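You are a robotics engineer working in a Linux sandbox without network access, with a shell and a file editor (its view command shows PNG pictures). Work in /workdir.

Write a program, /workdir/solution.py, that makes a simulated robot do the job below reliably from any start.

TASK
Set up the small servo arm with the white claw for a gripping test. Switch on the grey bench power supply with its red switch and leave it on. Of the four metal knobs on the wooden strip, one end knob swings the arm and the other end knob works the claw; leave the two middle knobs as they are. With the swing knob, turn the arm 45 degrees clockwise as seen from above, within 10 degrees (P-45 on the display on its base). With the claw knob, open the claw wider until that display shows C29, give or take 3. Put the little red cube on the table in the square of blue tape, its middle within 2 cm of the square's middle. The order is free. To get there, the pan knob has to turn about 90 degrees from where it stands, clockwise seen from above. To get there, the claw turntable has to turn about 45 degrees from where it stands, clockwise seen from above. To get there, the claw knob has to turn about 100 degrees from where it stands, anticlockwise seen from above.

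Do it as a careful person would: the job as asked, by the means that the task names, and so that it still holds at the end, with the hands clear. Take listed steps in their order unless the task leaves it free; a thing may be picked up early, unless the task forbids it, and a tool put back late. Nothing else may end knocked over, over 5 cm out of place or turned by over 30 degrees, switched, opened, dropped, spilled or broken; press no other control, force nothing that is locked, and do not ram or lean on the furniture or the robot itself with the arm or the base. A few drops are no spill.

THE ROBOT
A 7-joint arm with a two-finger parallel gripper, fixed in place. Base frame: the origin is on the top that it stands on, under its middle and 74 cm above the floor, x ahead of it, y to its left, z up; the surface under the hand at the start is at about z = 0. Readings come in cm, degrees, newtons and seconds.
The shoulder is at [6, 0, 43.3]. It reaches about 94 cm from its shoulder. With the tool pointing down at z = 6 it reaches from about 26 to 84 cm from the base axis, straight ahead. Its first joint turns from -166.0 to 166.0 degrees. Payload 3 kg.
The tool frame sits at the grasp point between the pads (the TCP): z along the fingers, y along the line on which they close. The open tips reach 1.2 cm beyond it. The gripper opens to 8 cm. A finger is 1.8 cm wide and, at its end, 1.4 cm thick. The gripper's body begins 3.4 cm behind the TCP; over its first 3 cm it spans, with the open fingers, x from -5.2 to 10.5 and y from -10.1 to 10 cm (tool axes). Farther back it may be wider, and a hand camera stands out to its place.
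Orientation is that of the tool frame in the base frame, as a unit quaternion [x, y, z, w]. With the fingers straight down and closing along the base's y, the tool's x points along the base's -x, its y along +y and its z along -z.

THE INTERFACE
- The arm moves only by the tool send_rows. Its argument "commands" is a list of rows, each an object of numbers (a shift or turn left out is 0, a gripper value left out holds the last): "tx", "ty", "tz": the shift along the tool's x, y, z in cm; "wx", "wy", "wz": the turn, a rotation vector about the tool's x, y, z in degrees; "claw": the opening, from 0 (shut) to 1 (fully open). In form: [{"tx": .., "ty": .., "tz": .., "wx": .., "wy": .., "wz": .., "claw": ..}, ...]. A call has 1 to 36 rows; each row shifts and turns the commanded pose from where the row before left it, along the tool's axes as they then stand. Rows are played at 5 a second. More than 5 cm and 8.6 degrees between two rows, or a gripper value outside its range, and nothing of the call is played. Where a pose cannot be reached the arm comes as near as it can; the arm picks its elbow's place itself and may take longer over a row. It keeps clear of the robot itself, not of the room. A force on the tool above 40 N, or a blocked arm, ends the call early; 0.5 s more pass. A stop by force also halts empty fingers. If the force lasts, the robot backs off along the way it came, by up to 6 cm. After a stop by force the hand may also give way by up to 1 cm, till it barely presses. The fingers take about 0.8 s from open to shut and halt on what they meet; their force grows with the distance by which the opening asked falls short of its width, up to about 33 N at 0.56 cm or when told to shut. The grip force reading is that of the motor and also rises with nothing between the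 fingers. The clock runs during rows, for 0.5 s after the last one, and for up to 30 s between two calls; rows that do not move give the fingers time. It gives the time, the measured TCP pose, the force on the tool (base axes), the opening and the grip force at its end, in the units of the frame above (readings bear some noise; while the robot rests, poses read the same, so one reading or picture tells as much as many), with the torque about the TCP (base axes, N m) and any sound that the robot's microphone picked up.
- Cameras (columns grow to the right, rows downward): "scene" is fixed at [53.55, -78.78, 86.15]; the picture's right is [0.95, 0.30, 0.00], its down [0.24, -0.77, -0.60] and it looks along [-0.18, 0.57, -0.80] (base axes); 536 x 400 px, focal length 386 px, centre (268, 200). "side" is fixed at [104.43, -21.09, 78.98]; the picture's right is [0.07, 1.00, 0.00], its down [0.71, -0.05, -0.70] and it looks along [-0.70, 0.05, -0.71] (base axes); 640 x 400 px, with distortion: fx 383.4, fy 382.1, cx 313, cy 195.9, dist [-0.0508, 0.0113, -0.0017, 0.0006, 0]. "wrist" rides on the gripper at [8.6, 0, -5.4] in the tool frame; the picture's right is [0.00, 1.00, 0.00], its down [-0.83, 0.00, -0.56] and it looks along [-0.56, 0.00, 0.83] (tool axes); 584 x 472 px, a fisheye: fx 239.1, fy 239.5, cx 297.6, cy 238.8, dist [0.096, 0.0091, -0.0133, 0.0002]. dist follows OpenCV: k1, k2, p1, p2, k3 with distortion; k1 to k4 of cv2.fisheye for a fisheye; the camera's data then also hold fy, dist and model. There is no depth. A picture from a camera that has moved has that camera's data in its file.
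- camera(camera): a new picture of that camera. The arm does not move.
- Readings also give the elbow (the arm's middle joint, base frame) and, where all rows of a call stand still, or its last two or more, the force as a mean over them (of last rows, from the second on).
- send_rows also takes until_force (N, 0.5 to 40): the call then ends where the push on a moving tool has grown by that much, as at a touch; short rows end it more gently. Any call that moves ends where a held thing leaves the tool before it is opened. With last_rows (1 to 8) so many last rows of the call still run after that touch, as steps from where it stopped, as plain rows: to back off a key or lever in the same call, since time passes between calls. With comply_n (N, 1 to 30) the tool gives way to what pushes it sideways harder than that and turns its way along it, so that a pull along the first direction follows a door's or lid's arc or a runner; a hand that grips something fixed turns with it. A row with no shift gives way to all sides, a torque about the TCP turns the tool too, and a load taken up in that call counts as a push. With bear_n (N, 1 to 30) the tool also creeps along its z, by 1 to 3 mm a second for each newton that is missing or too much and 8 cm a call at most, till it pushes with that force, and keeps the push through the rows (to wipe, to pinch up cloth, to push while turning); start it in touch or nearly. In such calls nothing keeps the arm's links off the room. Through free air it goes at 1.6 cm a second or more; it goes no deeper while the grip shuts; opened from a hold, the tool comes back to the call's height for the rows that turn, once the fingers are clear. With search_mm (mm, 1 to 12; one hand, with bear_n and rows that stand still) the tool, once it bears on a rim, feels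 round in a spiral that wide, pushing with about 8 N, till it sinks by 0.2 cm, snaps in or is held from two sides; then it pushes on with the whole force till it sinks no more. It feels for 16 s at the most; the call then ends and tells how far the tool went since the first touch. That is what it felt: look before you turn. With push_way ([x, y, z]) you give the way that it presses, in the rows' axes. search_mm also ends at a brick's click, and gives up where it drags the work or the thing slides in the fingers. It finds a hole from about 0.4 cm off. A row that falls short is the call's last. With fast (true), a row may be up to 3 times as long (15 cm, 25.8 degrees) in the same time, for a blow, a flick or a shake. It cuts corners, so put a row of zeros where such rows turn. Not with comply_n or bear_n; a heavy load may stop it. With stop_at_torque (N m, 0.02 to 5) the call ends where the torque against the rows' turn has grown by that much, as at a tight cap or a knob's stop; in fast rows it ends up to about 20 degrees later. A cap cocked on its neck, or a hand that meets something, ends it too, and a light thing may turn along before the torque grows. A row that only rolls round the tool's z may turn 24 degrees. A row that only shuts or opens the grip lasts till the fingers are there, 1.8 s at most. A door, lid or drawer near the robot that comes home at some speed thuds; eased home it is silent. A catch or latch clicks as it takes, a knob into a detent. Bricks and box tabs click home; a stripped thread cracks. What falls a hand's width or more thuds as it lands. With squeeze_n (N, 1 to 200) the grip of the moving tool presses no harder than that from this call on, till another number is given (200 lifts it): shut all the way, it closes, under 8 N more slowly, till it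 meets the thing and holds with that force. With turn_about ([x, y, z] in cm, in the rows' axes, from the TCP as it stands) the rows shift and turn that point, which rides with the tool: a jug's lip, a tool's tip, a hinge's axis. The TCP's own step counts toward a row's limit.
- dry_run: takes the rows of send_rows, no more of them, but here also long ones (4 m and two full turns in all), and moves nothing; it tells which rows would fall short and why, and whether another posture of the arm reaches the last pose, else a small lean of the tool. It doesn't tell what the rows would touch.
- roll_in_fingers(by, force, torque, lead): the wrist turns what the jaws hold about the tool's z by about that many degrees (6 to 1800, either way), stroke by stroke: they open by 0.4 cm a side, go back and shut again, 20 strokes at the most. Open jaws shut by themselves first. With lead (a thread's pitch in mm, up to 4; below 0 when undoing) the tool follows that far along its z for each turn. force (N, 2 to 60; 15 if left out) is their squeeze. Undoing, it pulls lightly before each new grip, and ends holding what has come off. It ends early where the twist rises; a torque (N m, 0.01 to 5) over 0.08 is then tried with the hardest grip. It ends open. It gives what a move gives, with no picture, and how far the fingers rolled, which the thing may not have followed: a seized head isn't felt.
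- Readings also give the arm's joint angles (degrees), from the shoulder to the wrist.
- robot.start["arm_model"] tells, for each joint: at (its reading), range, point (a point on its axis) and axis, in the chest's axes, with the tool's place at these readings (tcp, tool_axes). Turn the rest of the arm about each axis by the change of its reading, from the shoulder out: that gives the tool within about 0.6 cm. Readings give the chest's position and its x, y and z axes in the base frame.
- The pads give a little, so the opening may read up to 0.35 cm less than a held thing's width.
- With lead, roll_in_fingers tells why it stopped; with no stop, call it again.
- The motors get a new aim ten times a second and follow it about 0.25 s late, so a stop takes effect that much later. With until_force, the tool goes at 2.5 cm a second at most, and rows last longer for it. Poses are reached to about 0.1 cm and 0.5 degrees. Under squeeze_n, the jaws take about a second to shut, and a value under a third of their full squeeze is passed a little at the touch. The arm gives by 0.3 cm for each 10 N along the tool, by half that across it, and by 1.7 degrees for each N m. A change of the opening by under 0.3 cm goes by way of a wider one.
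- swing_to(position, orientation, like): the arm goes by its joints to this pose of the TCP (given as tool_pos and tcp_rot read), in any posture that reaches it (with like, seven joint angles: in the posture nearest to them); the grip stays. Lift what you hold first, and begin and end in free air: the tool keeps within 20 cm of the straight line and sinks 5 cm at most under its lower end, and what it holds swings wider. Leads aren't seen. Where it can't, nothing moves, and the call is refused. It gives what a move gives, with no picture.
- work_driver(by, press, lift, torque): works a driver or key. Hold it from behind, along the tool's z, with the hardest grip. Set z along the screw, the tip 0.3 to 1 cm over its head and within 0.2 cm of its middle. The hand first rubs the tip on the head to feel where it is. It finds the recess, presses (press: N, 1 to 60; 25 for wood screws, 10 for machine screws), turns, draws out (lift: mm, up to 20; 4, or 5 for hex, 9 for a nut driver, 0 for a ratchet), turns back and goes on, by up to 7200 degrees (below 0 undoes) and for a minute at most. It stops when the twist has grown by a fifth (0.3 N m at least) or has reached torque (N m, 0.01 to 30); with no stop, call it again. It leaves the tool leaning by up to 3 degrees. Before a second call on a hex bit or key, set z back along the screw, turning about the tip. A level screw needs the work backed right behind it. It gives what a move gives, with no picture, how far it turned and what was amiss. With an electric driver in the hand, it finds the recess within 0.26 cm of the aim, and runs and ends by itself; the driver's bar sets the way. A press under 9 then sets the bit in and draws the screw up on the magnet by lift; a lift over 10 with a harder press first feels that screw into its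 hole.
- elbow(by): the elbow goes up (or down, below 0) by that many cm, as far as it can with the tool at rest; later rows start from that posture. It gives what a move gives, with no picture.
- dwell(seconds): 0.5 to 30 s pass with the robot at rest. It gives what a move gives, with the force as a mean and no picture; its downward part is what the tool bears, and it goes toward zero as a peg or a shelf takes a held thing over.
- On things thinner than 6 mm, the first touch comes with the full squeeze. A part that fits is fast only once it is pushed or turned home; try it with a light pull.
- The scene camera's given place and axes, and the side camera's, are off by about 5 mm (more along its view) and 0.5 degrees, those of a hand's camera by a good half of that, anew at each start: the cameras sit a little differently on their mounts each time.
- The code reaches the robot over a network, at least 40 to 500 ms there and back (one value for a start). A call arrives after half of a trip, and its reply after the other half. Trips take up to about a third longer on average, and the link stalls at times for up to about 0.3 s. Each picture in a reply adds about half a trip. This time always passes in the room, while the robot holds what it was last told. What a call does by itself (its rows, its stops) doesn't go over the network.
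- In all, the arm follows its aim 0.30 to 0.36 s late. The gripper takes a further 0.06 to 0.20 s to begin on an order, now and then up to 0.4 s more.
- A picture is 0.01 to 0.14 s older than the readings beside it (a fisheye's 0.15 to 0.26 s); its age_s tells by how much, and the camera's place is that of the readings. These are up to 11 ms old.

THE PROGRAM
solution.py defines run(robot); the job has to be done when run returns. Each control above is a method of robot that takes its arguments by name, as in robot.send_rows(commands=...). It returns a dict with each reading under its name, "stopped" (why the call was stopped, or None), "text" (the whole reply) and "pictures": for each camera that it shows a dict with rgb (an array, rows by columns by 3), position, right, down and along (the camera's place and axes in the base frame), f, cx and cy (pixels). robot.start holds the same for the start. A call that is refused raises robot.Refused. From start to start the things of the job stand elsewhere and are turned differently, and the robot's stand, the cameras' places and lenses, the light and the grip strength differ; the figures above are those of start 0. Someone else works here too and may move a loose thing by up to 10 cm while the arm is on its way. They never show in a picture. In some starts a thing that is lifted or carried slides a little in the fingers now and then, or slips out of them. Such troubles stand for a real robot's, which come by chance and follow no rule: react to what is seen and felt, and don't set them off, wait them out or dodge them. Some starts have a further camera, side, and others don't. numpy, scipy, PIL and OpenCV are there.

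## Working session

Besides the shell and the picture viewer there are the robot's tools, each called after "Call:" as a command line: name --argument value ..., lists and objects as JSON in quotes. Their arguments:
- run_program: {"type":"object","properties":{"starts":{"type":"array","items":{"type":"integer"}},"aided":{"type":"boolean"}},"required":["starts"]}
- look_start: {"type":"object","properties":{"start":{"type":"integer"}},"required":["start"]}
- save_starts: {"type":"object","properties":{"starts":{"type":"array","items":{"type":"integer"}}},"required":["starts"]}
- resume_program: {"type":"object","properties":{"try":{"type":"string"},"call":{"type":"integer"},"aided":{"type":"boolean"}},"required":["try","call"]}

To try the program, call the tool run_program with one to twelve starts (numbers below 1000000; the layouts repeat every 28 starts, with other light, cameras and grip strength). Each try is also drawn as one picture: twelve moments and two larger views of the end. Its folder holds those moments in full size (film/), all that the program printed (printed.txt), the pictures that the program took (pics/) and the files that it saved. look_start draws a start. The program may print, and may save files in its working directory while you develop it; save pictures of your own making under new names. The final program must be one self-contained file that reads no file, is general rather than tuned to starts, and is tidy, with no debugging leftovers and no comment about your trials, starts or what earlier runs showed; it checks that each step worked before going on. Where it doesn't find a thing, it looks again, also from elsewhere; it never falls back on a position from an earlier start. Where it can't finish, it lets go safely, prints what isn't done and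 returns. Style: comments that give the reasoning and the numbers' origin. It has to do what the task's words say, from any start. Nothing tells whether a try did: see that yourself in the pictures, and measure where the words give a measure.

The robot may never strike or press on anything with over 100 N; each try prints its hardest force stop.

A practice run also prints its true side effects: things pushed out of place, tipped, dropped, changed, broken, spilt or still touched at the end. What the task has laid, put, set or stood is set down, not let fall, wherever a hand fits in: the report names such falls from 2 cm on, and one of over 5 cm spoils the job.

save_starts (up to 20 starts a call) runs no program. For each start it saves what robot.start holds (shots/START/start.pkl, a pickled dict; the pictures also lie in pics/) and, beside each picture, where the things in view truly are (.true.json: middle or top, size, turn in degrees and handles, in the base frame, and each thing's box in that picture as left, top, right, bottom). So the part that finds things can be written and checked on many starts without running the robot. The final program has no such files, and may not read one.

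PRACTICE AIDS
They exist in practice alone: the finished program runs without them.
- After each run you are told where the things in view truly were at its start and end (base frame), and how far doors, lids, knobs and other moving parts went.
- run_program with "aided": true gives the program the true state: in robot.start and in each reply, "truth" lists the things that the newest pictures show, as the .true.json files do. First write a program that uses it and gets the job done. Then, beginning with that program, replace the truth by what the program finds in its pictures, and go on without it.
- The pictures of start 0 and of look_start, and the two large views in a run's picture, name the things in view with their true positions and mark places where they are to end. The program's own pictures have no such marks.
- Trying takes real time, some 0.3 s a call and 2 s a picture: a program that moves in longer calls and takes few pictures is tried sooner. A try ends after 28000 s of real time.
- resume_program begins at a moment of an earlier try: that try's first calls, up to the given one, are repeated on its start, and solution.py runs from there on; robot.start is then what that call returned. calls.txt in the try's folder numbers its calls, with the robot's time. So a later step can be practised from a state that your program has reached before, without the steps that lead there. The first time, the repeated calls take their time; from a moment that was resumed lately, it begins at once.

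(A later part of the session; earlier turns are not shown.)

```bash
cd /workdir; cat src/c_things.py src/c_x_display.py
```

```text
# ---------------------------------------------------------------------------------- the things

class Thing:
    """A thing's look, as groups of points in its own frame: (colour map, weight, points).

    The weights are such that a perfect match scores 1 and bare table 0. The search starts from
    blobs of the `mark` colour, about `size` wide at `height`, which may be any of the `anchors`.
    A match is worth a close look from `enough` on, and is believed there from `sure` on.
    """

    def __init__(self, name, mark, size, height, groups, enough, sure, period=360, anchors=(0,)):
        self.name, self.mark, self.size, self.height = name, mark, size, height
        self.groups = [(colour, weight, np.vstack(points)) for colour, weight, *points in groups]
        self.enough, self.sure, self.period, self.anchors = enough, sure, period, anchors

    def score(self, view, poses):
        total, in_view = 0.0, True
        for colour, weight, points in self.groups:
            values, covered = view.sample(colour, placed(poses, points))
            total = total + weight * values.sum(-1) / np.maximum(covered.sum(-1), 1)
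            in_view = in_view & (covered.mean(-1) > 0.35)
        return np.where(in_view, total, -1)

    def fit(self, view, pose):
        """The best pose near the given one, and its score."""
        turn = 4 if self.period == 360 else 10
        return climb(lambda poses: self.score(view, poses), pose, (0.3, 0.3, turn))

    def search(self, view, middle, radius):
        """All matches within `radius` of `middle` as (score, pose), the best first."""
        step = 0.4
        across = np.arange(-radius - 5, radius + 5, step)
        ground = grid(middle[0] + across, middle[1] + across, [self.height])
        marks = view.sample(self.mark, ground)[0].reshape(len(across), -1).astype(np.float32)
        blur = self.size / step / 2.5
        blobs = cv2.GaussianBlur(marks, (0, 0), blur) - cv2.GaussianBlur(marks, (0, 0), 2.5 * blur)
        peaks = np.flatnonzero((blobs == maximum_filter(blobs, 5)) & (blobs > 0.03))
        starts = []
        for x, y, _ in ground[peaks[np.argsort(-blobs.flat[peaks])][:60]]:
            heading, anchor = grid(np.arange(0, self.period, 6), self.anchors).T
            poses = np.c_[x - anchor * np.cos(np.radians(heading)),
                          y - anchor * np.sin(np.radians(heading)), heading]
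            scores = self.score(view, poses)
            starts.append((scores.max(), poses[np.argmax(scores)]))
        matches = []
        for _, pose in sorted(starts, key=lambda start: -start[0])[:6]:
            # Long things look much the same from their other end, so both ways round are fitted.
            ways = [pose, pose + (0, 0, 180)] if self.period == 360 else [pose]
            pose, score = max((self.fit(view, way) for way in ways), key=lambda fit: fit[1])
            if score >= self.enough and apart(pose, middle) < radius:
                matches.append((score, pose))
        return sorted(matches, key=lambda match: -match[0])


# The supply: origin in the rocker's middle, y toward its ON end and the back of the bench. The
# panel is 7.8 high, with the black display in front and the voltage dial to the right.
PANEL = 7.8
SUPPLY_DISPLAY = grid(np.linspace(0.2, 8.2, 41), np.linspace(-7.4, -6.2, 7), [PANEL])
SUPPLY = Thing("power supply", "red", 1.8, 8.3, [
    ("red", 0.3, grid([-0.5, 0, 0.5], [-0.5, 0, 0.5], [8.4])),
    ("red", -0.6, circle(0, 0, PANEL, 2.6)),
    ("dark", 0.5, outline(-0.75, 9.1, -8.45, -5.2, PANEL)),
    ("dark", 0.2, circle(6.7, -0.7, PANEL, 1.4)),
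    ("dark", -0.5, outline(-1.15, 9.5, -8.85, -4.8, PANEL)),
    ("dark", -0.5, grid([-2, 2, 3], [-3.8, -2, 0, 2], [PANEL]), grid([10.3], [-7, -5], [PANEL])),
], enough=0.55, sure=0.6)

# The rig's lit display: origin in its middle, x along the text. The arm's axis is behind it.
DISPLAY_TOP = 1.8
RIG_AXIS = np.array([0, 4.3, 0])
DISPLAY = Thing("rig's display", "glow", 3.0, DISPLAY_TOP, [
    ("glow", 1.0, grid(np.linspace(-2.9, 2.9, 25), [-0.2, 0, 0.2], [DISPLAY_TOP])),
    ("dark", 0.5, outline(-3.45, 3.45, -0.68, 0.68, DISPLAY_TOP)),
    ("dark", 0.15, grid([-1.5, 0, 1.5], [3.5, 4.5], [3])),
    ("glow", -1.5, outline(-3.45, 3.45, -0.68, 0.68, DISPLAY_TOP)),
    ("dark", -0.5, grid(np.linspace(-4, 4, 5), [-3, -4.5], [0]), grid([-5, 5], [-1], [0.3])),
], enough=0.6, sure=0.8, anchors=np.arange(-2.8, 2.9, 0.4))

# The strip: origin between the middle knobs, y toward the solder tags and their wires. It is
# 1.84 wide and 0.7 high, on two cross sticks; the knobs' bodies are 1.7 wide and 1.8 high.
KNOBS_ALONG = np.array([-4.8, -1.6, 1.6, 4.8])
BETWEEN_KNOBS = (np.array([-3.2, 0, 3.2])[:, None] + [-0.4, 0, 0.4]).ravel()
STRIP = Thing("knob strip", "wood", 1.6, 0.7, [
    ("wood", 0.75, grid(BETWEEN_KNOBS, [-0.75, 0, 0.75], [0.7])),
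    ("wood", 0.25, [(-6.3, 0, 0.7), (-6.05, -1.4, 0.55), (6.1, -1.4, 0.55), (5.85, -2.1, 0.55),
                    (7.1, 1.6, 0.55), (7.3, 2.3, 0.55)]),
    ("wood", -0.6, *[circle(x, 0, z, 0.72, 8) for x in KNOBS_ALONG for z in (1.1, 1.7)]),
    ("wood", -0.4, grid(np.linspace(-4.8, 4.8, 13), [-1.15], [0.6]),
     grid(BETWEEN_KNOBS, [1.15], [0.7]), [(-6.9, 0, 0.7), (7.4, -0.5, 0.55)]),
    ("wood", -0.6, grid(np.linspace(-4, 4, 5), [-2, -3], [0]), grid([-8, 8.5], [-1.5, 0], [0])),
    ("dark", 0.1, grid(KNOBS_ALONG, [1.05], [1.5])),
], enough=0.3, sure=0.7, anchors=(-3.2, 0, 3.2))

# The tape runs from 1.4 to 1.95 off the square's middle.
SQUARE = Thing("taped square", "tape", 3.8, 0.0, [
    ("tape", 1.0, outline(-1.58, 1.58, -1.58, 1.58, 0), outline(-1.78, 1.78, -1.78, 1.78, 0)),
    ("tape", -0.7, outline(-1.15, 1.15, -1.15, 1.15, 0)),
    ("tape", -0.7, outline(-2.25, 2.25, -2.25, 2.25, 0)),
], enough=0.35, sure=0.6, period=90)

# The cube is 1.6 wide. Points just inside its edges are red from wherever it is seen; the ring
# round it tells it from the red lead and the pliers' handles.
CUBE_EDGES = grid(*[[-0.72, -0.36, 0, 0.36, 0.72]] * 3)
CUBE_EDGES = CUBE_EDGES[(np.abs(CUBE_EDGES) > 0.7).sum(1) >= 2] + (0, 0, 0.8)
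CUBE = Thing("red cube", "red", 1.8, 0.8, [
    ("red", 1.0, CUBE_EDGES),
    ("red", -3.0, circle(0, 0, 0.8, 2.9, 36)),
], enough=0.25, sure=0.4, period=90)


# ---------------------------------------------------------------------------------- the display

# The display's bold sans-serif type in hundredths of its size: each sign's width and its strokes,
# as x, y pairs along their middle lines. The line is always scaled to the same length.
TYPE = {
    "0": (55.6, [28, 64, 17, 60, 12, 48, 11, 34, 12, 21, 17, 9, 28, 5, 39, 9, 44, 21, 45, 34, 44, 48,
                 39, 60, 28, 64]),
    "1": (55.6, [12, 53, 30, 63, 30, 5], [12, 5, 48, 5]),
    "2": (55.6, [11, 53, 17, 62, 28, 64, 39, 61, 44, 51, 39, 40, 17, 21, 10, 6, 47, 6]),
    "3": (55.6, [10, 54, 17, 62, 28, 64, 38, 61, 43, 51, 37, 40, 24, 36, 38, 32, 45, 21, 40, 9, 28, 5,
                 16, 8, 9, 16]),
    "4": (55.6, [39, 6, 39, 63, 35, 63, 7, 20, 50, 19]),
    "5": (55.6, [44, 63, 14, 63, 12, 35, 30, 41, 41, 36, 46, 24, 41, 10, 28, 5, 16, 8, 10, 15]),
    "6": (55.6, [43, 56, 38, 62, 29, 64, 18, 60, 12, 48, 11, 32, 14, 14, 21, 7, 29, 5, 40, 9, 45, 22,
                 41, 35, 30, 40, 19, 37, 12, 28]),
    "7": (55.6, [9, 63, 46, 63, 44, 56, 31, 36, 24, 18, 22, 6]),
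    "8": (55.6, [28, 36, 15, 41, 12, 51, 17, 62, 28, 64, 39, 62, 44, 51, 41, 41, 28, 36, 14, 31, 10, 20,
                 15, 8, 28, 5, 41, 8, 46, 20, 42, 31, 28, 36]),
    "9": (55.6, [12, 13, 17, 7, 26, 5, 38, 9, 44, 21, 45, 37, 42, 55, 35, 62, 27, 64, 16, 60, 10, 47,
                 15, 34, 26, 29, 37, 32, 44, 41]),
    "-": (33.3, [9, 26, 24, 26]),
    "P": (66.7, [14, 6, 14, 63, 42, 63, 53, 58, 56, 47, 52, 35, 42, 30, 14, 30]),
    "T": (61.1, [7, 63, 54, 63], [30, 63, 30, 6]),
    "R": (72.2, [14, 6, 14, 63, 46, 63, 57, 58, 60, 48, 56, 37, 46, 32, 14, 32], [45, 31, 61, 6]),
    "C": (72.2, [62, 52, 54, 61, 39, 64, 22, 59, 13, 47, 11, 34, 14, 20, 23, 9, 39, 5, 54, 9, 63, 19]),
    " ": (27.8,),
}
STROKE, LINE_LENGTH = 12, 6.09
DIGITS = "0123456789"


def standardised(values):
    """With mean 0 and length 1, so that products of two are correlations."""
    values = values - values.mean(-1, keepdims=True)
    return values / (np.linalg.norm(values, axis=-1, keepdims=True) + 1e-9)


def drawn(sign):
    """Points over a sign's cell, and its brightness there, blurred as the camera blurs it."""
    width, *strokes = TYPE[sign]
    border, canvas = 30, np.zeros((130, 130), np.uint8)
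    cv2.polylines(canvas, [np.reshape(stroke, (-1, 2)) + border for stroke in strokes],
                  False, 255, STROKE)
    canvas = cv2.GaussianBlur(canvas.astype(np.float32), (0, 0), 4)
    points = grid(range(3, int(width), 5), range(-8, 80, 5))
    columns, rows = (points + border).astype(int).T
    return points, standardised(canvas[rows, columns])


SIGNS = {sign: drawn(sign) for sign in TYPE if sign != " "}


def match_line(view, poses, pattern):
    """How well a line such as "P-## T# R# C##" fits at each pose, and the best pose's text.

    Also gives the lead of the least certain digit over its runner-up.
    """
    edges = np.cumsum([0] + [TYPE[sign.replace("#", "0")][0] for sign in pattern])
    cells = []
    for sign, left in zip(pattern, edges):
        if sign != " ":
            choices = DIGITS if sign == "#" else sign
            # The line is centred in the display, and the signs are 69 high.
            flat = (SIGNS[choices[0]][0] + (left - edges[-1] / 2, -34.5)) * LINE_LENGTH / edges[-1]
            seen, _ = view.sample("green", placed(poses, np.c_[flat, np.full(len(flat), DISPLAY_TOP)]))
            cells.append((choices, standardised(seen) @ np.array([SIGNS[c][1] for c in choices]).T))
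    scores = np.mean([fits.max(1) for _, fits in cells], axis=0)
    best = np.argmax(scores)
    text = "".join(choices[np.argmax(fits[best])] for choices, fits in cells)
    lead = min(np.diff(np.sort(fits[best]))[-1] for choices, fits in cells if choices == DIGITS)
    return scores, text, lead


def read_display(view, display):
    """The displayed values by their letters, or None where they can't be told for sure."""
    numbers = ("#", "##", "-#", "-##")
    patterns = [f"P{p} T{t} R{r} C{c}" for p, t, r, c in
                itertools.product(numbers, numbers, numbers, numbers[:2])]
    near = display + placed((0, 0, display[2]), grid([-0.12, 0, 0.12], [-0.1, 0, 0.1], [0]))
    patterns.sort(key=lambda pattern: -match_line(view, near, pattern)[0].max())
    fits = [(climb(lambda poses: match_line(view, poses, pattern)[0], display, (0.08, 0.08, 1), 3),
             pattern) for pattern in patterns[:3]]
    (pose, score), pattern = max(fits, key=lambda fit: fit[0][1])
    _, text, lead = match_line(view, pose[None], pattern)
    if score < 0.75 or lead < 0.02:
        return None
    return {letter: int(number) for letter, number in re.findall(r"([PTRC])(-?\d+)", text)}
```

```bash
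cd /workdir; cat src/d_arm.py
```

```text
# ---------------------------------------------------------------------------------- the arm

# The hand in the tool frame: its body, the box on its back and the camera on its bracket.
HAND_PARTS = [((-3.2, -10.2, -10), (3.2, 10.2, -3.4)),
              ((-5.2, -3, -8), (-3, 3, -3.4)),
              ((3, -2, -8), (10.7, 2, -3.4))]
FULLY_OPEN = 8.0
# Nothing between the things of the job stands higher than 13; the hand crosses 3 above that.
THINGS_TOP = 13.0
TRAVEL_HEIGHT = 16.0
BASE_JOINT, ROLL_JOINT = np.eye(7)[[0, 6]]

# A pose of the hand, and how much it is disliked (in degrees of joint travel).
Stance = namedtuple("Stance", "position facing lean dislike")


def hand_points(opening, spacing):
    """Points that fill the hand and its fingers, in the tool frame."""
    fingers = [((-0.9, side * opening / 2, -3.4), (0.9, side * (opening / 2 + 1.4), 1.2))
               for side in (1, -1)]
    return np.vstack([grid(*[np.linspace(a, b, int(np.ceil(abs(b - a) / spacing)) + 1)
                             for a, b in zip(low, high)]) for low, high in HAND_PARTS + fingers])


def hand_gap(boxes, opening, positions, rotations, spacing=1.5):
    """The least distance between the hand and the boxes, for each of some poses."""
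    points = hand_points(opening, spacing) @ np.swapaxes(rotations.as_matrix(), -1, -2)
    return gap(boxes, points + np.asarray(positions, float)[..., None, :]).min(-1)


def room_for(stance, opening, boxes):
    """The hand's least distance from the boxes on its way straight down into a stance."""
    x, y, z = stance.position
    way = grid([x], [y], np.arange(z, TRAVEL_HEIGHT, 2.0))
    return hand_gap(boxes, opening, way, hand_turned(stance.facing, stance.lean)).min()


class Chain:
    """The arm's kinematics, for many postures (rows of seven joint angles) at once."""

    def __init__(self, start):
        model = {name: np.array(value, float) for name, value in start["arm_model"].items()}
        chest, axes = np.array(start["chest position"]), np.array(start["chest axes"])
        self.zero, (self.low, self.high) = model["at"], model["range"].T
        self.points, self.tcp = model["point"] @ axes + chest, model["tcp"] @ axes + chest
        self.axes = model["axis"] @ axes / np.linalg.norm(model["axis"], axis=1, keepdims=True)
        self.tool = Rotation.from_matrix((model["tool_axes"] @ axes).T).as_matrix()

    def forward(self, postures):
        """The TCP, the tool's axes as columns, and each joint's point and axis."""
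        turn, shift, points, axes = np.tile(np.eye(3), (len(postures), 1, 1)), 0, [], []
        for point, axis, angles in zip(self.points, self.axes, (postures - self.zero).T):
            points.append(turn @ point + shift)
            axes.append(turn @ axis)
            turn = turn @ Rotation.from_rotvec(np.outer(angles, axis), degrees=True).as_matrix()
            shift = points[-1] - turn @ point
        return turn @ self.tcp + shift, turn @ self.tool, np.stack(points, 1), np.stack(axes, 1)

    def solve(self, positions, rotations, postures, steps=10):
        """Damped least squares from the given postures; also tells which of them got there.

        The robot shares out the rows among its joints in the same way.
        """
        lever = 30.0  # So many cm weigh as much as a radian.
        for _ in range(steps):
            tcp, tool, points, axes = self.forward(postures)
            turn = Rotation.from_matrix(rotations @ np.swapaxes(tool, 1, 2)).as_rotvec()
            error = np.c_[(positions - tcp) / lever, turn]
            effects = np.concatenate([np.cross(axes, tcp[:, None] - points) / lever, axes], 2)
            square = np.swapaxes(effects, 1, 2) @ effects + 1e-3 * np.eye(6)
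            step = np.degrees(effects @ np.linalg.solve(square, error[..., None]))[..., 0]
            step /= np.maximum(np.abs(step).max(1, keepdims=True) / 20, 1)
            postures = np.clip(postures + step, self.low + 6, self.high - 6)
        return postures, np.linalg.norm(error, axis=1) < 2e-3

    def margin(self, postures):
        """How far the joint that is nearest to an end of its range is from there."""
        return np.minimum(postures - self.low, self.high - postures).min(1)

    def judge(self, postures, room):
        """How awkward each posture is, its clearance from the room, and its lowest part's height.

        The links are rows of balls. The forearm's axis passes beside the elbow, and a housing
        for the wrist lies along one side of it. Every link likes to have 9 cm of air, and every
        joint 25 degrees of range, because the elbow drifts when the robot follows rows.
        """
        tcp, tool, points, axes = self.forward(postures)
        shoulder, upper, elbow, wrist = np.swapaxes(points, 0, 1)[1:5]
        hinge, forearm, sideways = np.swapaxes(axes, 0, 1)[3:6]
        bend, fingers = wrist - 28.4 * forearm, tool[..., 2]
        links = [(shoulder, upper, 7), (elbow - 5 * hinge, elbow + 5 * hinge, 6),
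                 (elbow, bend, 6.5), (bend, wrist, 6),
                 (wrist - 18 * forearm + 6 * sideways, wrist + 8 * sideways, 5),
                 (tcp - 10 * fingers, tcp - 25.5 * fingers, 5)]
        parts = [(np.linspace(a, b, 6, axis=1), radius) for a, b, radius in links]
        parts.append((tcp[:, None] + hand_points(FULLY_OPEN, 21) @ np.swapaxes(tool, 1, 2), 0))
        gaps = np.array([gap(room, middles).min(1) - radius for middles, radius in parts])
        lowest = np.min([middles[..., 2].min(1) - radius for middles, radius in parts], axis=0)
        awkward = 15 * np.maximum(9 - gaps, 0).sum(0) + 3 * np.maximum(25 - self.margin(postures), 0)
        return awkward, gaps.min(0), lowest


class Arm:
    """Moves the hand: by its joints from place to place, and in straight lines near things."""

    def __init__(self, robot):
        self.robot, self.chain = robot, Chain(robot.start)
        self.room = []
        self.random = np.random.default_rng(0)
        self.note(robot.start)

    def note(self, reply):
        self.position = np.array(reply["tool_pos"], float)
        self.rotation = Rotation.from_quat(reply["tcp_rot"])
        self.posture = np.array(reply["joint angles"], float)
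        self.opening = reply["width"]
        self.stopped = reply["stopped"]

    def rest(self):
        """Wait out the arm's lag and the hand camera's, 0.36 s and 0.26 s at the most."""
        self.note(self.robot.dwell(seconds=0.6))

    def set_fingers(self, opening, force=20):
        rows = [{"claw": opening / FULLY_OPEN}, {}, {}]
        self.note(self.robot.send_rows(commands=rows, squeeze_n=force))

    def feel(self, position, rotation=None, force=8, step=2.0, **options):
        """Go straight toward a pose, `step` cm a row; returns whether the move ended early."""
        rotation = self.rotation if rotation is None else rotation
        shift = np.asarray(position, float) - self.position
        turn = (self.rotation.inv() * rotation).as_rotvec(degrees=True)
        count = int(max(np.linalg.norm(shift) / step, np.linalg.norm(turn) / 6)) + 1
        shares = np.arange(count)[:, None] / count
        on_the_way = self.rotation * Rotation.from_rotvec(shares * turn, degrees=True)
        rows = [dict(zip(("tx", "ty", "tz", "wx", "wy", "wz"), np.r_[along, turn / count].tolist()))
                for along in on_the_way.inv().apply(shift / count)]
        for first in range(0, count, 36):
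            self.note(self.robot.send_rows(commands=rows[first:first + 36], until_force=force,
                                           **options))
            if self.stopped:
                return True
        return False

    def move(self, position, rotation=None, **options):
        """Go straight to a pose through what should be free air."""
        if self.feel(position, rotation, **options):
            raise Unfinished(f"the hand was stopped on its way ({self.stopped})")

    def settle(self, position, rotation):
        """Friction leaves the hand up to 3 mm off its aim; small further moves take that out."""
        for _ in range(4):
            if np.linalg.norm(position - self.position) < 0.07:
                return
            self.move(position, rotation)

    def roll(self, degrees):
        """Turn about the fingers' axis, at 50 degrees a second; a knob's end stop ends it."""
        count = int(abs(degrees) / 10) + 1
        rows = [{"wz": float(degrees) / count}] * count + [{}]
        self.note(self.robot.send_rows(commands=rows, stop_at_torque=0.3))

    def rise(self):
        if self.position[2] < TRAVEL_HEIGHT - 0.5:
            self.move([*self.position[:2], TRAVEL_HEIGHT], force=20)

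    def scattered(self, posture, spread, count):
        """Postures round the given one, from itself to `spread` degrees off in each joint."""
        offsets = self.random.normal(0, 1, (count, 7)) * np.linspace(0, spread, count)[:, None]
        return np.clip(posture + offsets, self.chain.low, self.chain.high)

    def ranked(self, stances, roll=0.0):
        """The stances that can be reached, the best first, each with the posture to come down from.

        A good posture is near the present one and away from the room and the joints' ends, also
        after the hand has rolled by `roll`. What it lacks is added to the stance's dislike.
        """
        if not stances:
            return []
        chain, count = self.chain, 48
        seeds = self.scattered(self.posture, 60, count)
        # The last joint can't go round, so it is started from all over its range.
        seeds[:, 6] = np.resize(np.linspace(chain.low[6] + 40, chain.high[6] - 40, 4), count)
        which = np.repeat(np.arange(len(stances)), count)
        positions, facings, leans, dislikes = (np.array(field)[which] for field in zip(*stances))
        rotations = hand_turned(facings, leans).as_matrix()
        lower, reached = chain.solve(positions, rotations, np.tile(seeds, (len(stances), 1)), 40)
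        margin = np.minimum(chain.margin(lower), chain.margin(lower + roll * ROLL_JOINT))
        # The wrist is nearest to the shelf before the hand comes down.
        positions[:, 2] = np.maximum(positions[:, 2], TRAVEL_HEIGHT)
        postures, risen = chain.solve(positions, rotations, lower)
        awkward, clearance, _ = chain.judge(postures, self.room)
        # The third joint swings the elbow aside; far aside, it is hard to get back from.
        costs = (dislikes + awkward + 3 * np.maximum(25 - margin, 0) + 0.01 * postures[:, 2] ** 2
                 + 0.2 * np.abs(postures - self.posture) @ (1 - 0.5 * ROLL_JOINT))
        best = {}
        for index in np.argsort(costs):
            if reached[index] and risen[index] and margin[index] > 5 and clearance[index] > 2:
                best.setdefault(which[index], index)
        return [(stances[number]._replace(dislike=costs[index]), postures[index])
                for number, index in best.items()]

    def nearby(self, posture, position, rotation):
        """A good posture for a pose that is a short swing from the given posture, or None.

        Rows would share out a turn of the hand among all joints and so bring the elbow round.
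        """
        _, (tool,), _, _ = self.chain.forward(posture[None])
        roll = (Rotation.from_matrix(tool).inv() * rotation).as_rotvec(degrees=True)[2]
        near = posture + roll * ROLL_JOINT
        postures, reached = self.chain.solve(position, rotation.as_matrix(),
                                             self.scattered(near, 12, 40), 20)
        awkward, clearance, _ = self.chain.judge(postures, self.room)
        change = np.abs(postures - near)
        fine = reached & (clearance > 1.5) & (change.max(1) < 40)
        return postures[fine][np.argmin((awkward + change.sum(1))[fine])] if fine.any() else None

    def along(self, posture, way):
        """Postures for a row of (x, y, z, facing, lean), from the given one on, or None."""
        postures = [posture]
        for pose in way:
            postures.append(self.nearby(postures[-1], pose[:3], hand_turned(*pose[3:])))
            if postures[-1] is None:
                return None
        return postures[1:]

    def route(self, goal):
        """Postures that lead to `goal` clear of the room and above the things, or None.

        The direct way is bent at two postures, at random and ever less, and the best is kept each
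        time. From a tight place, a way has to do no more than come hardly any nearer.
        """
        def rate(keys):
            way = np.concatenate(np.linspace(keys[:, :-1], keys[:, 1:], 10).transpose(2, 0, 1, 3))
            awkward, clearance, lowest = (values.reshape(len(way), -1) for values in
                                          self.chain.judge(way.reshape(-1, 7), self.room))
            fault = (np.maximum(min(clearance[0, 0] - 0.5, 2) - clearance.min(0), 0)
                     + np.maximum(min(lowest[0, 0] - 0.5, THINGS_TOP) - lowest.min(0), 0))
            lengths = np.linalg.norm(np.diff(way, axis=0) * (1 - 0.7 * ROLL_JOINT), axis=-1)
            return (lengths * (1 + awkward[1:] / 150)).sum(0) + 100 * fault, fault, clearance.min(0)

        best = np.linspace(self.posture, goal, 4)
        _, (fault,), (clearance,) = rate(best[None])
        if fault == 0 and clearance > 5:
            best = best[[0, -1]]
        else:
            for spread in np.geomspace(20, 2, 10):
                keys = np.tile(best, (80, 1, 1))
                bends = self.random.normal(0, spread, (79, 2, 7)) * (self.random.random((79, 1, 7)) < 0.5)
                keys[1:, 1:3] = np.clip(keys[1:, 1:3] + bends, self.chain.low + 5, self.chain.high - 5)
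                costs, faults, _ = rate(keys)
                best, fault = keys[np.argmin(costs)], faults[np.argmin(costs)]
        if fault > 0.2:
            return None
        # Short legs keep the robot's own way from one posture to the next close to this one.
        return stepped(best, 45 + 360 * ROLL_JOINT)[1:]

    def swing(self, posture):
        """Go to a posture by the joints; returns False if the robot knows no way there."""
        (tcp,), (tool,), _, _ = self.chain.forward(posture[None])
        try:
            self.note(self.robot.swing_to(position=tcp.tolist(), like=posture.tolist(),
                                          orientation=Rotation.from_matrix(tool).as_quat().tolist()))
        except self.robot.Refused:
            return False
        if self.stopped:
            raise Unfinished(f"the arm was stopped on its way ({self.stopped})")
        return True

    def hop(self, position, rotation):
        """A short swing to a pose close by."""
        posture = self.nearby(self.posture, position, rotation)
        if posture is None or not self.swing(posture):
            raise NoWay()

    def turn_away(self):
        """Leave a tight place by turning about the base and drawing in: no link nears the shelf."""
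        if self.chain.judge(self.posture[None], self.room)[1][0] < 3.5:
            drawn_in, _ = self.chain.solve(self.position * (0.93, 0.93, 1), self.rotation.as_matrix(),
                                           self.posture[None])
            postures = drawn_in + np.outer([-20, 20], BASE_JOINT)
            self.swing(postures[np.argmax(self.chain.judge(postures, self.room)[1])])

    def enter(self, stance, posture):
        """Swing to the posture and come down into its stance; returns False if there is no way."""
        self.rise()
        self.turn_away()
        route = self.route(posture)
        if route is None or not all(self.swing(step) for step in route):
            return False
        if stance.position[2] < TRAVEL_HEIGHT:
            self.move(stance.position, hand_turned(stance.facing, stance.lean))
        return True

    def go(self, stances, roll=0.0):
        """Take the best of the stances and return it. Routes are random, so each has two tries."""
        for stance, posture in self.ranked(stances, roll)[:3] * 2:
            if self.enter(stance, posture):
                return stance
        raise NoWay()
```

```bash
cd /workdir; cat src/f_job.py
```

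```text
# ---------------------------------------------------------------------------------- the job

# The knobs' shafts are 0.6 thick, 4.0 high and 3.2 apart. Opened to 1.6, the fingers have 0.5
# to spare toward the shaft and toward its neighbour. The strip is loose: a light grip will do.
KNOB_TOP, KNOB_OPENING, KNOB_GRIP, LONGEST_STROKE = 4.0, 1.6, 10, 105
# The cube has 0.9 to spare on either side, and is carried just over things that lie about.
CUBE_OPENING, CUBE_GRIP, CARRY_LIFT = 3.4, 15, 3.5
# Where the rig's arm can wait if it is in the way at the wanted angle: on the other side.
PANS_ASIDE = (50, -65, 65)
# Leaning the hand gives more reach and more room; the camera limits a lean toward it to 10.
GRIP_LEANS = (0, -10, 15, 30)

# A plan for the cube: the rig's angle, the grip, the posture above it, the way and the landing.
Carry = namedtuple("Carry", "pan grip above postures landing")


def room_around(supply):
    """The wall behind the supply and the shelf above it, a little larger than they are."""
    return [Box(supply, (-200, 17.5, 0), (200, 50, 200)),
            Box(supply, (-29.5, -1.2, 44), (200, 50, 48))]


def supply_boxes(supply):
    """The supply's case, and what stands out of its panel: the dial, the plugs and their leads."""
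    return [Box(supply, (-3.5, -9.6, 0), (11.7, 10.5, 8.6)),
            Box(supply, (4.5, -3, 0), (9, 1.5, 10.3)), Box(supply, (-3.5, 4.5, 0), (11.7, 13, 14))]


def rig_boxes(display, pan):
    """The rig's plate and pan servo, and its turntable with the boom, the wrist and the open claw."""
    base = (*placed(display, RIG_AXIS)[:2], display[2])
    boom = np.add(base, (0, 0, pan))
    return [Box(base, (-6.2, -5.7, 0), (6.2, 5.7, 1.5)),
            Box(base, (-6, -1.7, 0), (1.7, 2.8, 5)),
            Box(boom, (-1.7, -3.8, 4.5), (8.2, 3, 11)),
            Box(boom, (8, -2.3, 4.3), (12, 2.3, 10)),
            Box(boom, (12, -4, 7.2), (17.8, 4, 10))]


def reading_stances(display):
    """Stances that bring the hand camera 13 cm from the display, where a sign is 10 pixels wide.

    The hand stays in front and to the left, out of the sweep of the rig's arm.
    """
    stances = []
    for number, (x, y, facing) in enumerate(((-4.3, -5, 55), (-3, -6, 70), (-5.5, -4.5, 40))):
        facing += display[2]
        position = placed(display, (x, y, 13.2)) - hand_turned(facing, 30).apply(CAMERA_PLACE)
        stances.append(Stance(position, facing, 30, 20 * number))
    return stances


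def grip_height(lean):
    """The TCP's height that leaves the fingertips' lowest edge 0.2 above the table."""
    return 0.2 + 1.2 * np.cos(np.radians(lean)) + 0.9 * abs(np.sin(np.radians(lean)))


def with_room(stances, boxes):
    """Those stances for the cube that leave the hand some room; tight ones are disliked."""
    rooms = [room_for(stance, CUBE_OPENING, boxes) for stance in stances]
    return [stance._replace(dislike=stance.dislike + 25 * max(3 - room, 0) ** 2)
            for stance, room in zip(stances, rooms) if room > 0.6]


def cube_grips(cube, boxes, view):
    """Ways to grip the cube by two faces, best upright, square to it and over bare table."""
    stances = []
    under_fingers = grid([-0.9, 0, 0.9], np.outer([1, -1], [1.7, 2.4, 3.1, 3.6]).ravel(), [0])
    for side, skew, lean in itertools.product(range(0, 360, 90), (0, -12, 12, -24, 24), GRIP_LEANS):
        facing = cube[2] + side + skew
        clutter, _ = view.sample("clutter", placed((*cube[:2], facing), under_fingers))
        stances.append(Stance(np.r_[cube[:2], grip_height(lean)], facing, lean,
                              skew ** 2 / 3 + 2 * abs(lean) + 200 * clutter.mean()))
    return with_room(stances, boxes)


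def cube_landings(square, boxes, held_lean):
    """Ways to set the cube down, best with the lean that it was gripped with, so that it is level."""
    return with_room([Stance(np.r_[square[:2], grip_height(lean)], facing, lean, 5 * abs(lean - held_lean))
                      for facing in square[2] + np.arange(0, 360, 15)
                      for lean in {held_lean, held_lean / 2, 0}], boxes)


def carry_way(grip, landing, turn, boxes):
    """The shortest way for the held cube that keeps the hand off the boxes, or None.

    The way is a row of (x, y, z, facing, lean). The cube stays low, where a slip does no harm,
    and goes by one other place if need be, turning by `turn` before, there or after.
    """
    start = np.r_[grip.position + (0, 0, CARRY_LIFT), grip.facing, grip.lean]
    end = np.r_[landing.position + (0, 0, CARRY_LIFT), grip.facing + turn, landing.lean]
    middle = (start + end) / 2
    spots = middle[:2] + grid(*[np.arange(-20, 21, 5)] * 2)
    spots = [spot for spot in spots if 30 < np.linalg.norm(spot) < 80]
    for spot in sorted(spots, key=lambda spot: apart(start, spot) + apart(spot, end)):
        for shares in ((0.5, 0.5), (0, 1), (1, 1), (0, 0)):
            keys = [start, *[np.r_[spot, middle[2], start[3:] + share * (end - start)[3:]]
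                             for share in shares], end]
            way = stepped(keys, (2, 2, 2, 10, 10))
            gaps = hand_gap(boxes, 1.6, way[:, :3], hand_turned(way[:, 3], way[:, 4]), 2.5)
            if gaps.min() > min(gaps[0] - 0.2, gaps[-1] - 0.2, 2.5):
                # Over 8 cm or 45 degrees, a swing strays no more than some millimetres.
                return stepped(keys, (8, 8, 8, 45, 15))
    return None


class Job:
    def __init__(self, robot):
        self.robot, self.arm = robot, Arm(robot)
        self.fixed_cameras = [name for name in robot.start["pictures"] if name != "wrist"]
        self.mount_error, self.mount_fit = find_mount_error(robot.start["pictures"]["wrist"],
                                                            self.arm.opening)
        self.poses = {}
        # Until the display has been read, the values are those that the task's turns imply.
        self.values, self.values_read = {"P": 0, "C": 17.5}, False
        self.knobs = {"P": KNOBS_ALONG[0], "C": KNOBS_ALONG[-1]}
        self.let_go_at = {}
        self.first_values, self.acted = None, False

    # ------------------------------------------------------------------ looking

    def look(self):
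        """A new view from the hand. Open fingers are a new chance to calibrate its camera."""
        self.arm.rest()
        picture = self.robot.camera(camera="wrist")["pictures"]["wrist"]
        if self.arm.opening > FULLY_OPEN - 0.2:
            error, fit = find_mount_error(picture, self.arm.opening)
            if fit > self.mount_fit:
                self.mount_error, self.mount_fit = error, fit
        return View(picture, self.mount_error)

    def all_views(self):
        return [self.look()] + [View(self.robot.camera(camera=name)["pictures"][name])
                                for name in self.fixed_cameras]

    def obstacles(self, pan=None):
        """The tall things found so far, with the rig's arm as it stands or at another angle."""
        boxes = supply_boxes(self.poses[SUPPLY]) if SUPPLY in self.poses else []
        if DISPLAY in self.poses:
            boxes += rig_boxes(self.poses[DISPLAY], self.values["P"] if pan is None else pan)
        return boxes

    def matches(self, thing, views, middle=(0, 0), radius=100):
        """The thing's matches in these views, the best first.

        The supply has a red rocker and a lit display of its own, so what is seen on it is left out.
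        """
        found = []
        for view in views:
            for score, pose in thing.search(view, middle, radius):
                spot = np.array([[*pose[:2], thing.height]])
                if thing is SUPPLY or in_sight(view.eye, supply_boxes(self.poses[SUPPLY]), spot)[0]:
                    found.append((score, pose))
        return sorted(found, key=lambda match: -match[0])

    def lookouts(self, views):
        """Stances to look round from, above and beside the taped square.

        The first is close to the base, where no furniture can be. Those to the sides are only
        used once the wall's place is known.
        """
        squares = [match for view in views for match in SQUARE.search(view, (0, 0), 100)]
        middle = max(squares, key=lambda match: match[0])[1] if squares else self.arm.position
        spots = [(42, 0)] + [(min(apart(middle, (0, 0)), 68), 0)] * bool(squares)
        for radius, aside in spots + [(45, -40), (45, 40)] * bool(self.arm.room):
            heading = bearing((0, 0), middle) + aside
            for turn in (180, -110, 110):
                yield Stance(placed((0, 0, heading), (radius, 0, 24)), heading + turn, -10, 0)

    def sightings(self, thing):
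        """Rough poses: where the thing last was, then what the cameras show from place to place."""
        if thing in self.poses:
            yield self.poses[thing]
        views = self.all_views()
        for lookout in itertools.chain([None], self.lookouts(views)):
            if lookout is not None:
                try:
                    self.arm.go([lookout])
                except NoWay:
                    continue
                views = self.all_views()
            tried = []
            for _, pose in self.matches(thing, views):
                if len(tried) < 3 and all(apart(pose, other) > 5 for other in tried):
                    tried.append(pose)
                    yield pose

    def vantages(self, thing, pose):
        """Stances from which the hand camera has a good close view of the thing."""
        if thing is SUPPLY:
            return [Stance(placed(pose, (-3, -14, 18)), pose[2] - 100, -15, 0)]
        if thing is DISPLAY:
            return [stance._replace(position=np.r_[stance.position[:2], TRAVEL_HEIGHT])
                    for stance in reading_stances(pose)]
        if thing is STRIP:
            return [Stance(placed(pose, (0, -1, 13)), pose[2] - 90 + side, 0, abs(side))
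                    for side in range(-45, 46, 15)]
        stances = []
        for facing, lean in itertools.product(range(0, 360, 30), (0, 25)):
            above = np.r_[pose[:2], TRAVEL_HEIGHT]
            eye = above + hand_turned(facing, lean).apply(CAMERA_PLACE)
            hidden = ~in_sight(eye, self.obstacles(), circle(*pose[:2], 0, 2.2))
            stances.append(Stance(above, facing, lean, 300 * hidden.mean() + lean))
        return stances

    def find(self, thing):
        """The thing's exact pose, from a close look that is centred on it, and that view."""
        for pose in self.sightings(thing):
            for _ in range(3):
                if thing is SUPPLY:
                    self.arm.room = room_around(pose)
                try:
                    self.arm.go(self.vantages(thing, pose))
                except NoWay:
                    break
                view, guess = self.look(), pose
                matches = self.matches(thing, [view], guess, 13)
                if not matches:
                    break
                score, pose = matches[0]
                if apart(pose, guess) < 3 and abs(wrapped(pose[2] - guess[2], thing.period)) < 50:
                    if score < thing.sure:
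                        break
                    self.poses[thing] = pose
                    return pose, view
        raise Unfinished(f"the {thing.name} was not found")

    # ------------------------------------------------------------------ the supply

    def switch_on(self):
        """Press the rocker's far end until the supply's display is lit."""
        def lit(view):
            return view.sample("glow", placed(self.poses[SUPPLY], SUPPLY_DISPLAY))[0].mean() > 0.15

        supply, view = self.find(SUPPLY)
        if lit(view):
            return
        # The hand comes from the front and leans that way, to keep the wrist from the shelf.
        self.arm.room = room_around(supply)
        self.arm.set_fingers(0)
        front = self.arm.go([Stance(placed(supply, (0, -5, TRAVEL_HEIGHT)), supply[2] - 90, -17, 0)])
        matches = self.matches(SUPPLY, [self.look()], supply, 3)
        if not matches or matches[0][0] < SUPPLY.sure:
            raise Unfinished("the supply's switch is not where it was seen")
        supply = self.poses[SUPPLY] = matches[0][1]
        # The rocker's raised end lies 1.15 behind its pivot and 9.2 high, the tips 1.2 under the TCP.
        over, pressed = placed(supply, [(0, 1.15, 11.2), (0, 1.15, 9.2)])
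        rotation = hand_turned(front.facing, front.lean)
        try:
            self.arm.hop(over, rotation)
            self.arm.feel(pressed, force=6, step=0.1)
            self.arm.move(self.arm.position + (0, 0, 1.5), force=30)
        finally:
            self.arm.hop(front.position, rotation)
        self.arm.go(self.vantages(SUPPLY, supply))
        self.arm.set_fingers(FULLY_OPEN)
        if not lit(self.look()):
            raise Unfinished("the supply's display is still dark")

    # ------------------------------------------------------------------ the knobs

    def turn_knob(self, along, degrees):
        """Turn the knob at this place on the strip, anticlockwise as seen from above."""
        strip, _ = self.find(STRIP)
        # The shaft has a flat, which a closing pad can turn toward itself by 25 degrees and more.
        # That can't happen again if the shaft is gripped across the line where it was let go.
        if along in self.let_go_at:
            headings = self.let_go_at.pop(along) + np.array([0, 180])
        else:
            headings = np.arange(-150, -29, 15) - degrees / 2
        # The camera's bracket had best sweep the strip's free side, not the side with the wires.
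        stance = self.arm.go([Stance(placed(strip, (along, 0, 12)), strip[2] + heading, 0,
                                     abs(wrapped(heading + degrees / 2 + 90)) / 2)
                              for heading in headings], roll=-degrees)
        # A strip that has been pushed meanwhile could bring a middle knob between the fingers.
        matches = self.matches(STRIP, [self.look()], strip, 13)
        if not matches or apart(matches[0][1], strip) > 0.7 or abs(wrapped(matches[0][1][2] - strip[2])) > 5:
            raise Unfinished("the knob strip is not where it was seen")
        rotation = hand_turned(stance.facing)
        over, grip = placed(strip, [(along, 0, KNOB_TOP + 2), (along, 0, KNOB_TOP)])
        self.acted = True
        self.arm.set_fingers(KNOB_OPENING)
        try:
            self.arm.move(over, rotation)
            self.arm.settle(over, rotation)
            self.arm.move(grip, rotation, force=4, step=0.5)
            self.arm.settle(grip, rotation)
            self.arm.set_fingers(0, KNOB_GRIP)
            if not 0.2 < self.arm.opening < 0.9:
                raise Unfinished("the fingers missed the knob's shaft")
            self.arm.roll(-degrees)
            self.let_go_at[along] = stance.facing + degrees - strip[2]
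        finally:
            self.arm.set_fingers(KNOB_OPENING)
            self.arm.rise()
            self.arm.set_fingers(FULLY_OPEN)

    def read_values(self):
        """Read the rig's display, from one place after another until its text is certain."""
        display, _ = self.find(DISPLAY)
        for stance in reading_stances(display):
            if room_for(stance, FULLY_OPEN, self.obstacles()) < 1.5:
                continue
            try:
                self.arm.go([stance])
            except NoWay:
                continue
            view = self.look()
            matches = self.matches(DISPLAY, [view], display, 3)
            values = read_display(view, matches[0][1]) if matches else None
            if values:
                self.poses[DISPLAY], self.values, self.values_read = matches[0][1], values, True
                self.first_values = self.first_values or dict(values)
                return

    def set_value(self, letter, wanted):
        """Turn the knob for P or C, stroke by stroke, until the display shows the wanted value."""
        other = "C" if letter == "P" else "P"
        if not self.values_read:
            self.read_values()
        for _ in range(5):
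            before = dict(self.values)
            error = wanted - before[letter]
            if abs(error) <= CLOSE_ENOUGH[letter]:
                return
            stroke = np.clip(error * KNOB_PER_COUNT[letter], -LONGEST_STROKE, LONGEST_STROKE)
            self.values_read = False
            self.turn_knob(self.knobs[letter], stroke)
            # Should the text be unreadable, the stroke is taken to have done what it should.
            self.values[letter] += stroke / KNOB_PER_COUNT[letter]
            self.read_values()
            change = {key: abs(self.values[key] - before[key]) for key in (letter, other)}
            if change[letter] <= 1 < change[other]:
                self.knobs = {letter: self.knobs[other], other: self.knobs[letter]}
        if abs(wanted - self.values[letter]) > CLOSE_ENOUGH[letter]:
            raise Unfinished(f"the display stays at {letter}{self.values[letter]:.0f}")

    # ------------------------------------------------------------------ the cube

    def plan_carry(self, cube, square, view, pan):
        """How to bring the cube to the square while the rig's arm is at this angle, or None."""
        boxes = self.obstacles(pan)
        landings = {lean: cube_landings(square, boxes, lean) for lean in GRIP_LEANS}
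        if not any(landings.values()):
            return None
        swept = wrapped(bearing((0, 0), square) - bearing((0, 0), cube))
        options = []
        for grip, posture in self.arm.ranked(cube_grips(cube, boxes, view)):
            ends = []
            for landing, laps in itertools.product(landings[grip.lean], (-360, 0, 360)):
                # The last joint does the turning, but for what the arm's sweep brings anyway.
                turn = wrapped(landing.facing - grip.facing) + laps
                if self.arm.chain.margin(posture[None] + (swept - turn) * ROLL_JOINT)[0] > 5:
                    ends.append((grip.dislike + landing.dislike + abs(turn) / 4, landing, turn))
            options += [(*end, grip, posture) for end in sorted(ends, key=lambda end: end[0])[:2]]
        for _, landing, turn, grip, posture in sorted(options, key=lambda option: option[0])[:24]:
            way = carry_way(grip, landing, turn, boxes)
            postures = way is not None and self.arm.along(posture, way)
            if postures:
                return Carry(pan, grip, posture, postures[1:], landing)
        return None

    def plan_cube(self, cube, square, view):
        """A plan for the cube, if possible with the rig's arm where it is.

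        The claw hangs over the square at first, and may hang over the cube at the wanted angle.
        """
        now = self.values["P"]
        others = [pan for pan in (WANTED["P"], *PANS_ASIDE) if abs(pan - now) > CLOSE_ENOUGH["P"]]
        for pan in [now] + others:
            plan = self.plan_carry(cube, square, view, pan)
            if plan:
                return plan
        raise Unfinished("the hand has no room to move the cube")

    def pick_cube(self, cube, plan):
        """Grip the cube and lift it."""
        if not self.arm.enter(plan.grip._replace(position=np.r_[cube[:2], 9]), plan.above):
            raise NoWay()
        # A last look, for it may have been moved meanwhile; the rig may hide it from here.
        view = self.look()
        if in_sight(view.eye, self.obstacles(), circle(*cube[:2], 0, 1.5)).all():
            matches = self.matches(CUBE, [view], cube, 3)
            if not matches or apart(matches[0][1], cube) > 0.8:
                raise Unfinished("the cube is not where it was seen")
            cube = matches[0][1]
        grip = np.r_[cube[:2], plan.grip.position[2]]
        rotation = hand_turned(plan.grip.facing, plan.grip.lean)
        self.arm.set_fingers(CUBE_OPENING)
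        self.arm.move(grip + (0, 0, 2), rotation)
        self.arm.settle(grip + (0, 0, 2), rotation)
        self.arm.feel(grip, rotation, force=4, step=0.4)
        if self.arm.position[2] > grip[2] + 0.6:
            raise Unfinished("the fingers met something above the table")
        self.arm.set_fingers(0, CUBE_GRIP)
        self.check_held()
        self.arm.move(grip + (0, 0, CARRY_LIFT), rotation)

    def holds_cube(self):
        """The cube's 1.6 reads up to 0.35 less between the pads, and more if it sits askew."""
        return 1.1 < self.arm.opening < 2.4

    def check_held(self):
        if not self.holds_cube():
            raise Unfinished("the cube is not in the fingers")

    def carry_cube(self, plan):
        """Bring the held cube to just above the square's middle."""
        for posture in plan.postures:
            self.check_held()
            if not self.arm.swing(posture):
                raise NoWay()
        over = plan.landing.position + (0, 0, 1)
        rotation = hand_turned(plan.landing.facing, plan.landing.lean)
        self.arm.move(over, rotation)
        self.arm.settle(over, rotation)
        self.check_held()

    def set_down(self):
        """Lower the cube, if it is still held, till it meets the table; let go and back off."""
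        self.arm.rest()
        if self.holds_cube():
            self.arm.feel([*self.arm.position[:2], 0.9], force=3, step=0.25)
        self.arm.set_fingers(CUBE_OPENING)
        self.arm.rise()
        self.arm.set_fingers(FULLY_OPEN)

    def place_cube(self):
        """Move the cube until a picture shows it in the square."""
        square = self.poses[SQUARE] if SQUARE in self.poses else self.find(SQUARE)[0]
        for _ in range(4):
            try:
                cube, view = self.find(CUBE)
            except Unfinished:
                # The rig's arm may hide it, so that goes to the other side for the next try.
                self.set_value("P", PANS_ASIDE[0] if self.values["P"] < 0 else WANTED["P"])
                raise
            if apart(cube, square) < CUBE_CLOSE_ENOUGH:
                return
            plan = self.plan_cube(cube, square, view)
            if plan.pan != self.values["P"]:
                self.set_value("P", plan.pan)
                continue
            self.acted = True
            try:
                self.pick_cube(cube, plan)
                self.carry_cube(plan)
            finally:
                self.poses[CUBE] = np.r_[self.arm.position[:2], 0]
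                self.set_down()
        raise Unfinished("the cube does not stay in the square")

    # ------------------------------------------------------------------ the whole

    def attempt(self, step):
        """Do a step, again if a thing was moved or slipped. Returns its trouble, if that lasts."""
        for _ in range(4):
            try:
                step()
                return None
            except (Unfinished, self.robot.Refused) as trouble:
                reason = str(trouble)
                print(f"Setback: {reason}.")
        return reason

    def work(self):
        """Do the job, and return what is amiss at the end."""
        steps = {"opening the claw": lambda: self.set_value("C", WANTED["C"]),
                 "swinging the arm": lambda: self.set_value("P", WANTED["P"]),
                 "putting the cube into the square": self.place_cube}
        trouble = self.attempt(self.switch_on)
        if trouble:
            return [f"switching on the supply ({trouble}), and so also", *steps]
        # Every step looks before it acts, so the last round is a check that all of it still holds.
        for _ in range(3):
            self.acted = self.values_read = False
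            troubles = {name: self.attempt(step) for name, step in steps.items()}
            if not self.acted:
                break
        amiss = [f"{name} ({trouble})" for name, trouble in troubles.items() if trouble]
        if self.acted or not self.values_read:
            amiss.append("checking the display at the end")
        elif any(abs(self.values[letter] - self.first_values[letter]) > 1 for letter in "TR"):
            amiss.append("leaving the middle knobs as they were")
        return amiss


def run(robot):
    job = Job(robot)
    amiss = job.work()
    job.attempt(job.arm.rise)
    if amiss:
        print("Not done:", "; ".join(amiss))
    else:
        print("Done: the supply is on, the display shows P{P} and C{C}, and the cube is in the square."
              .format(**job.values))
```

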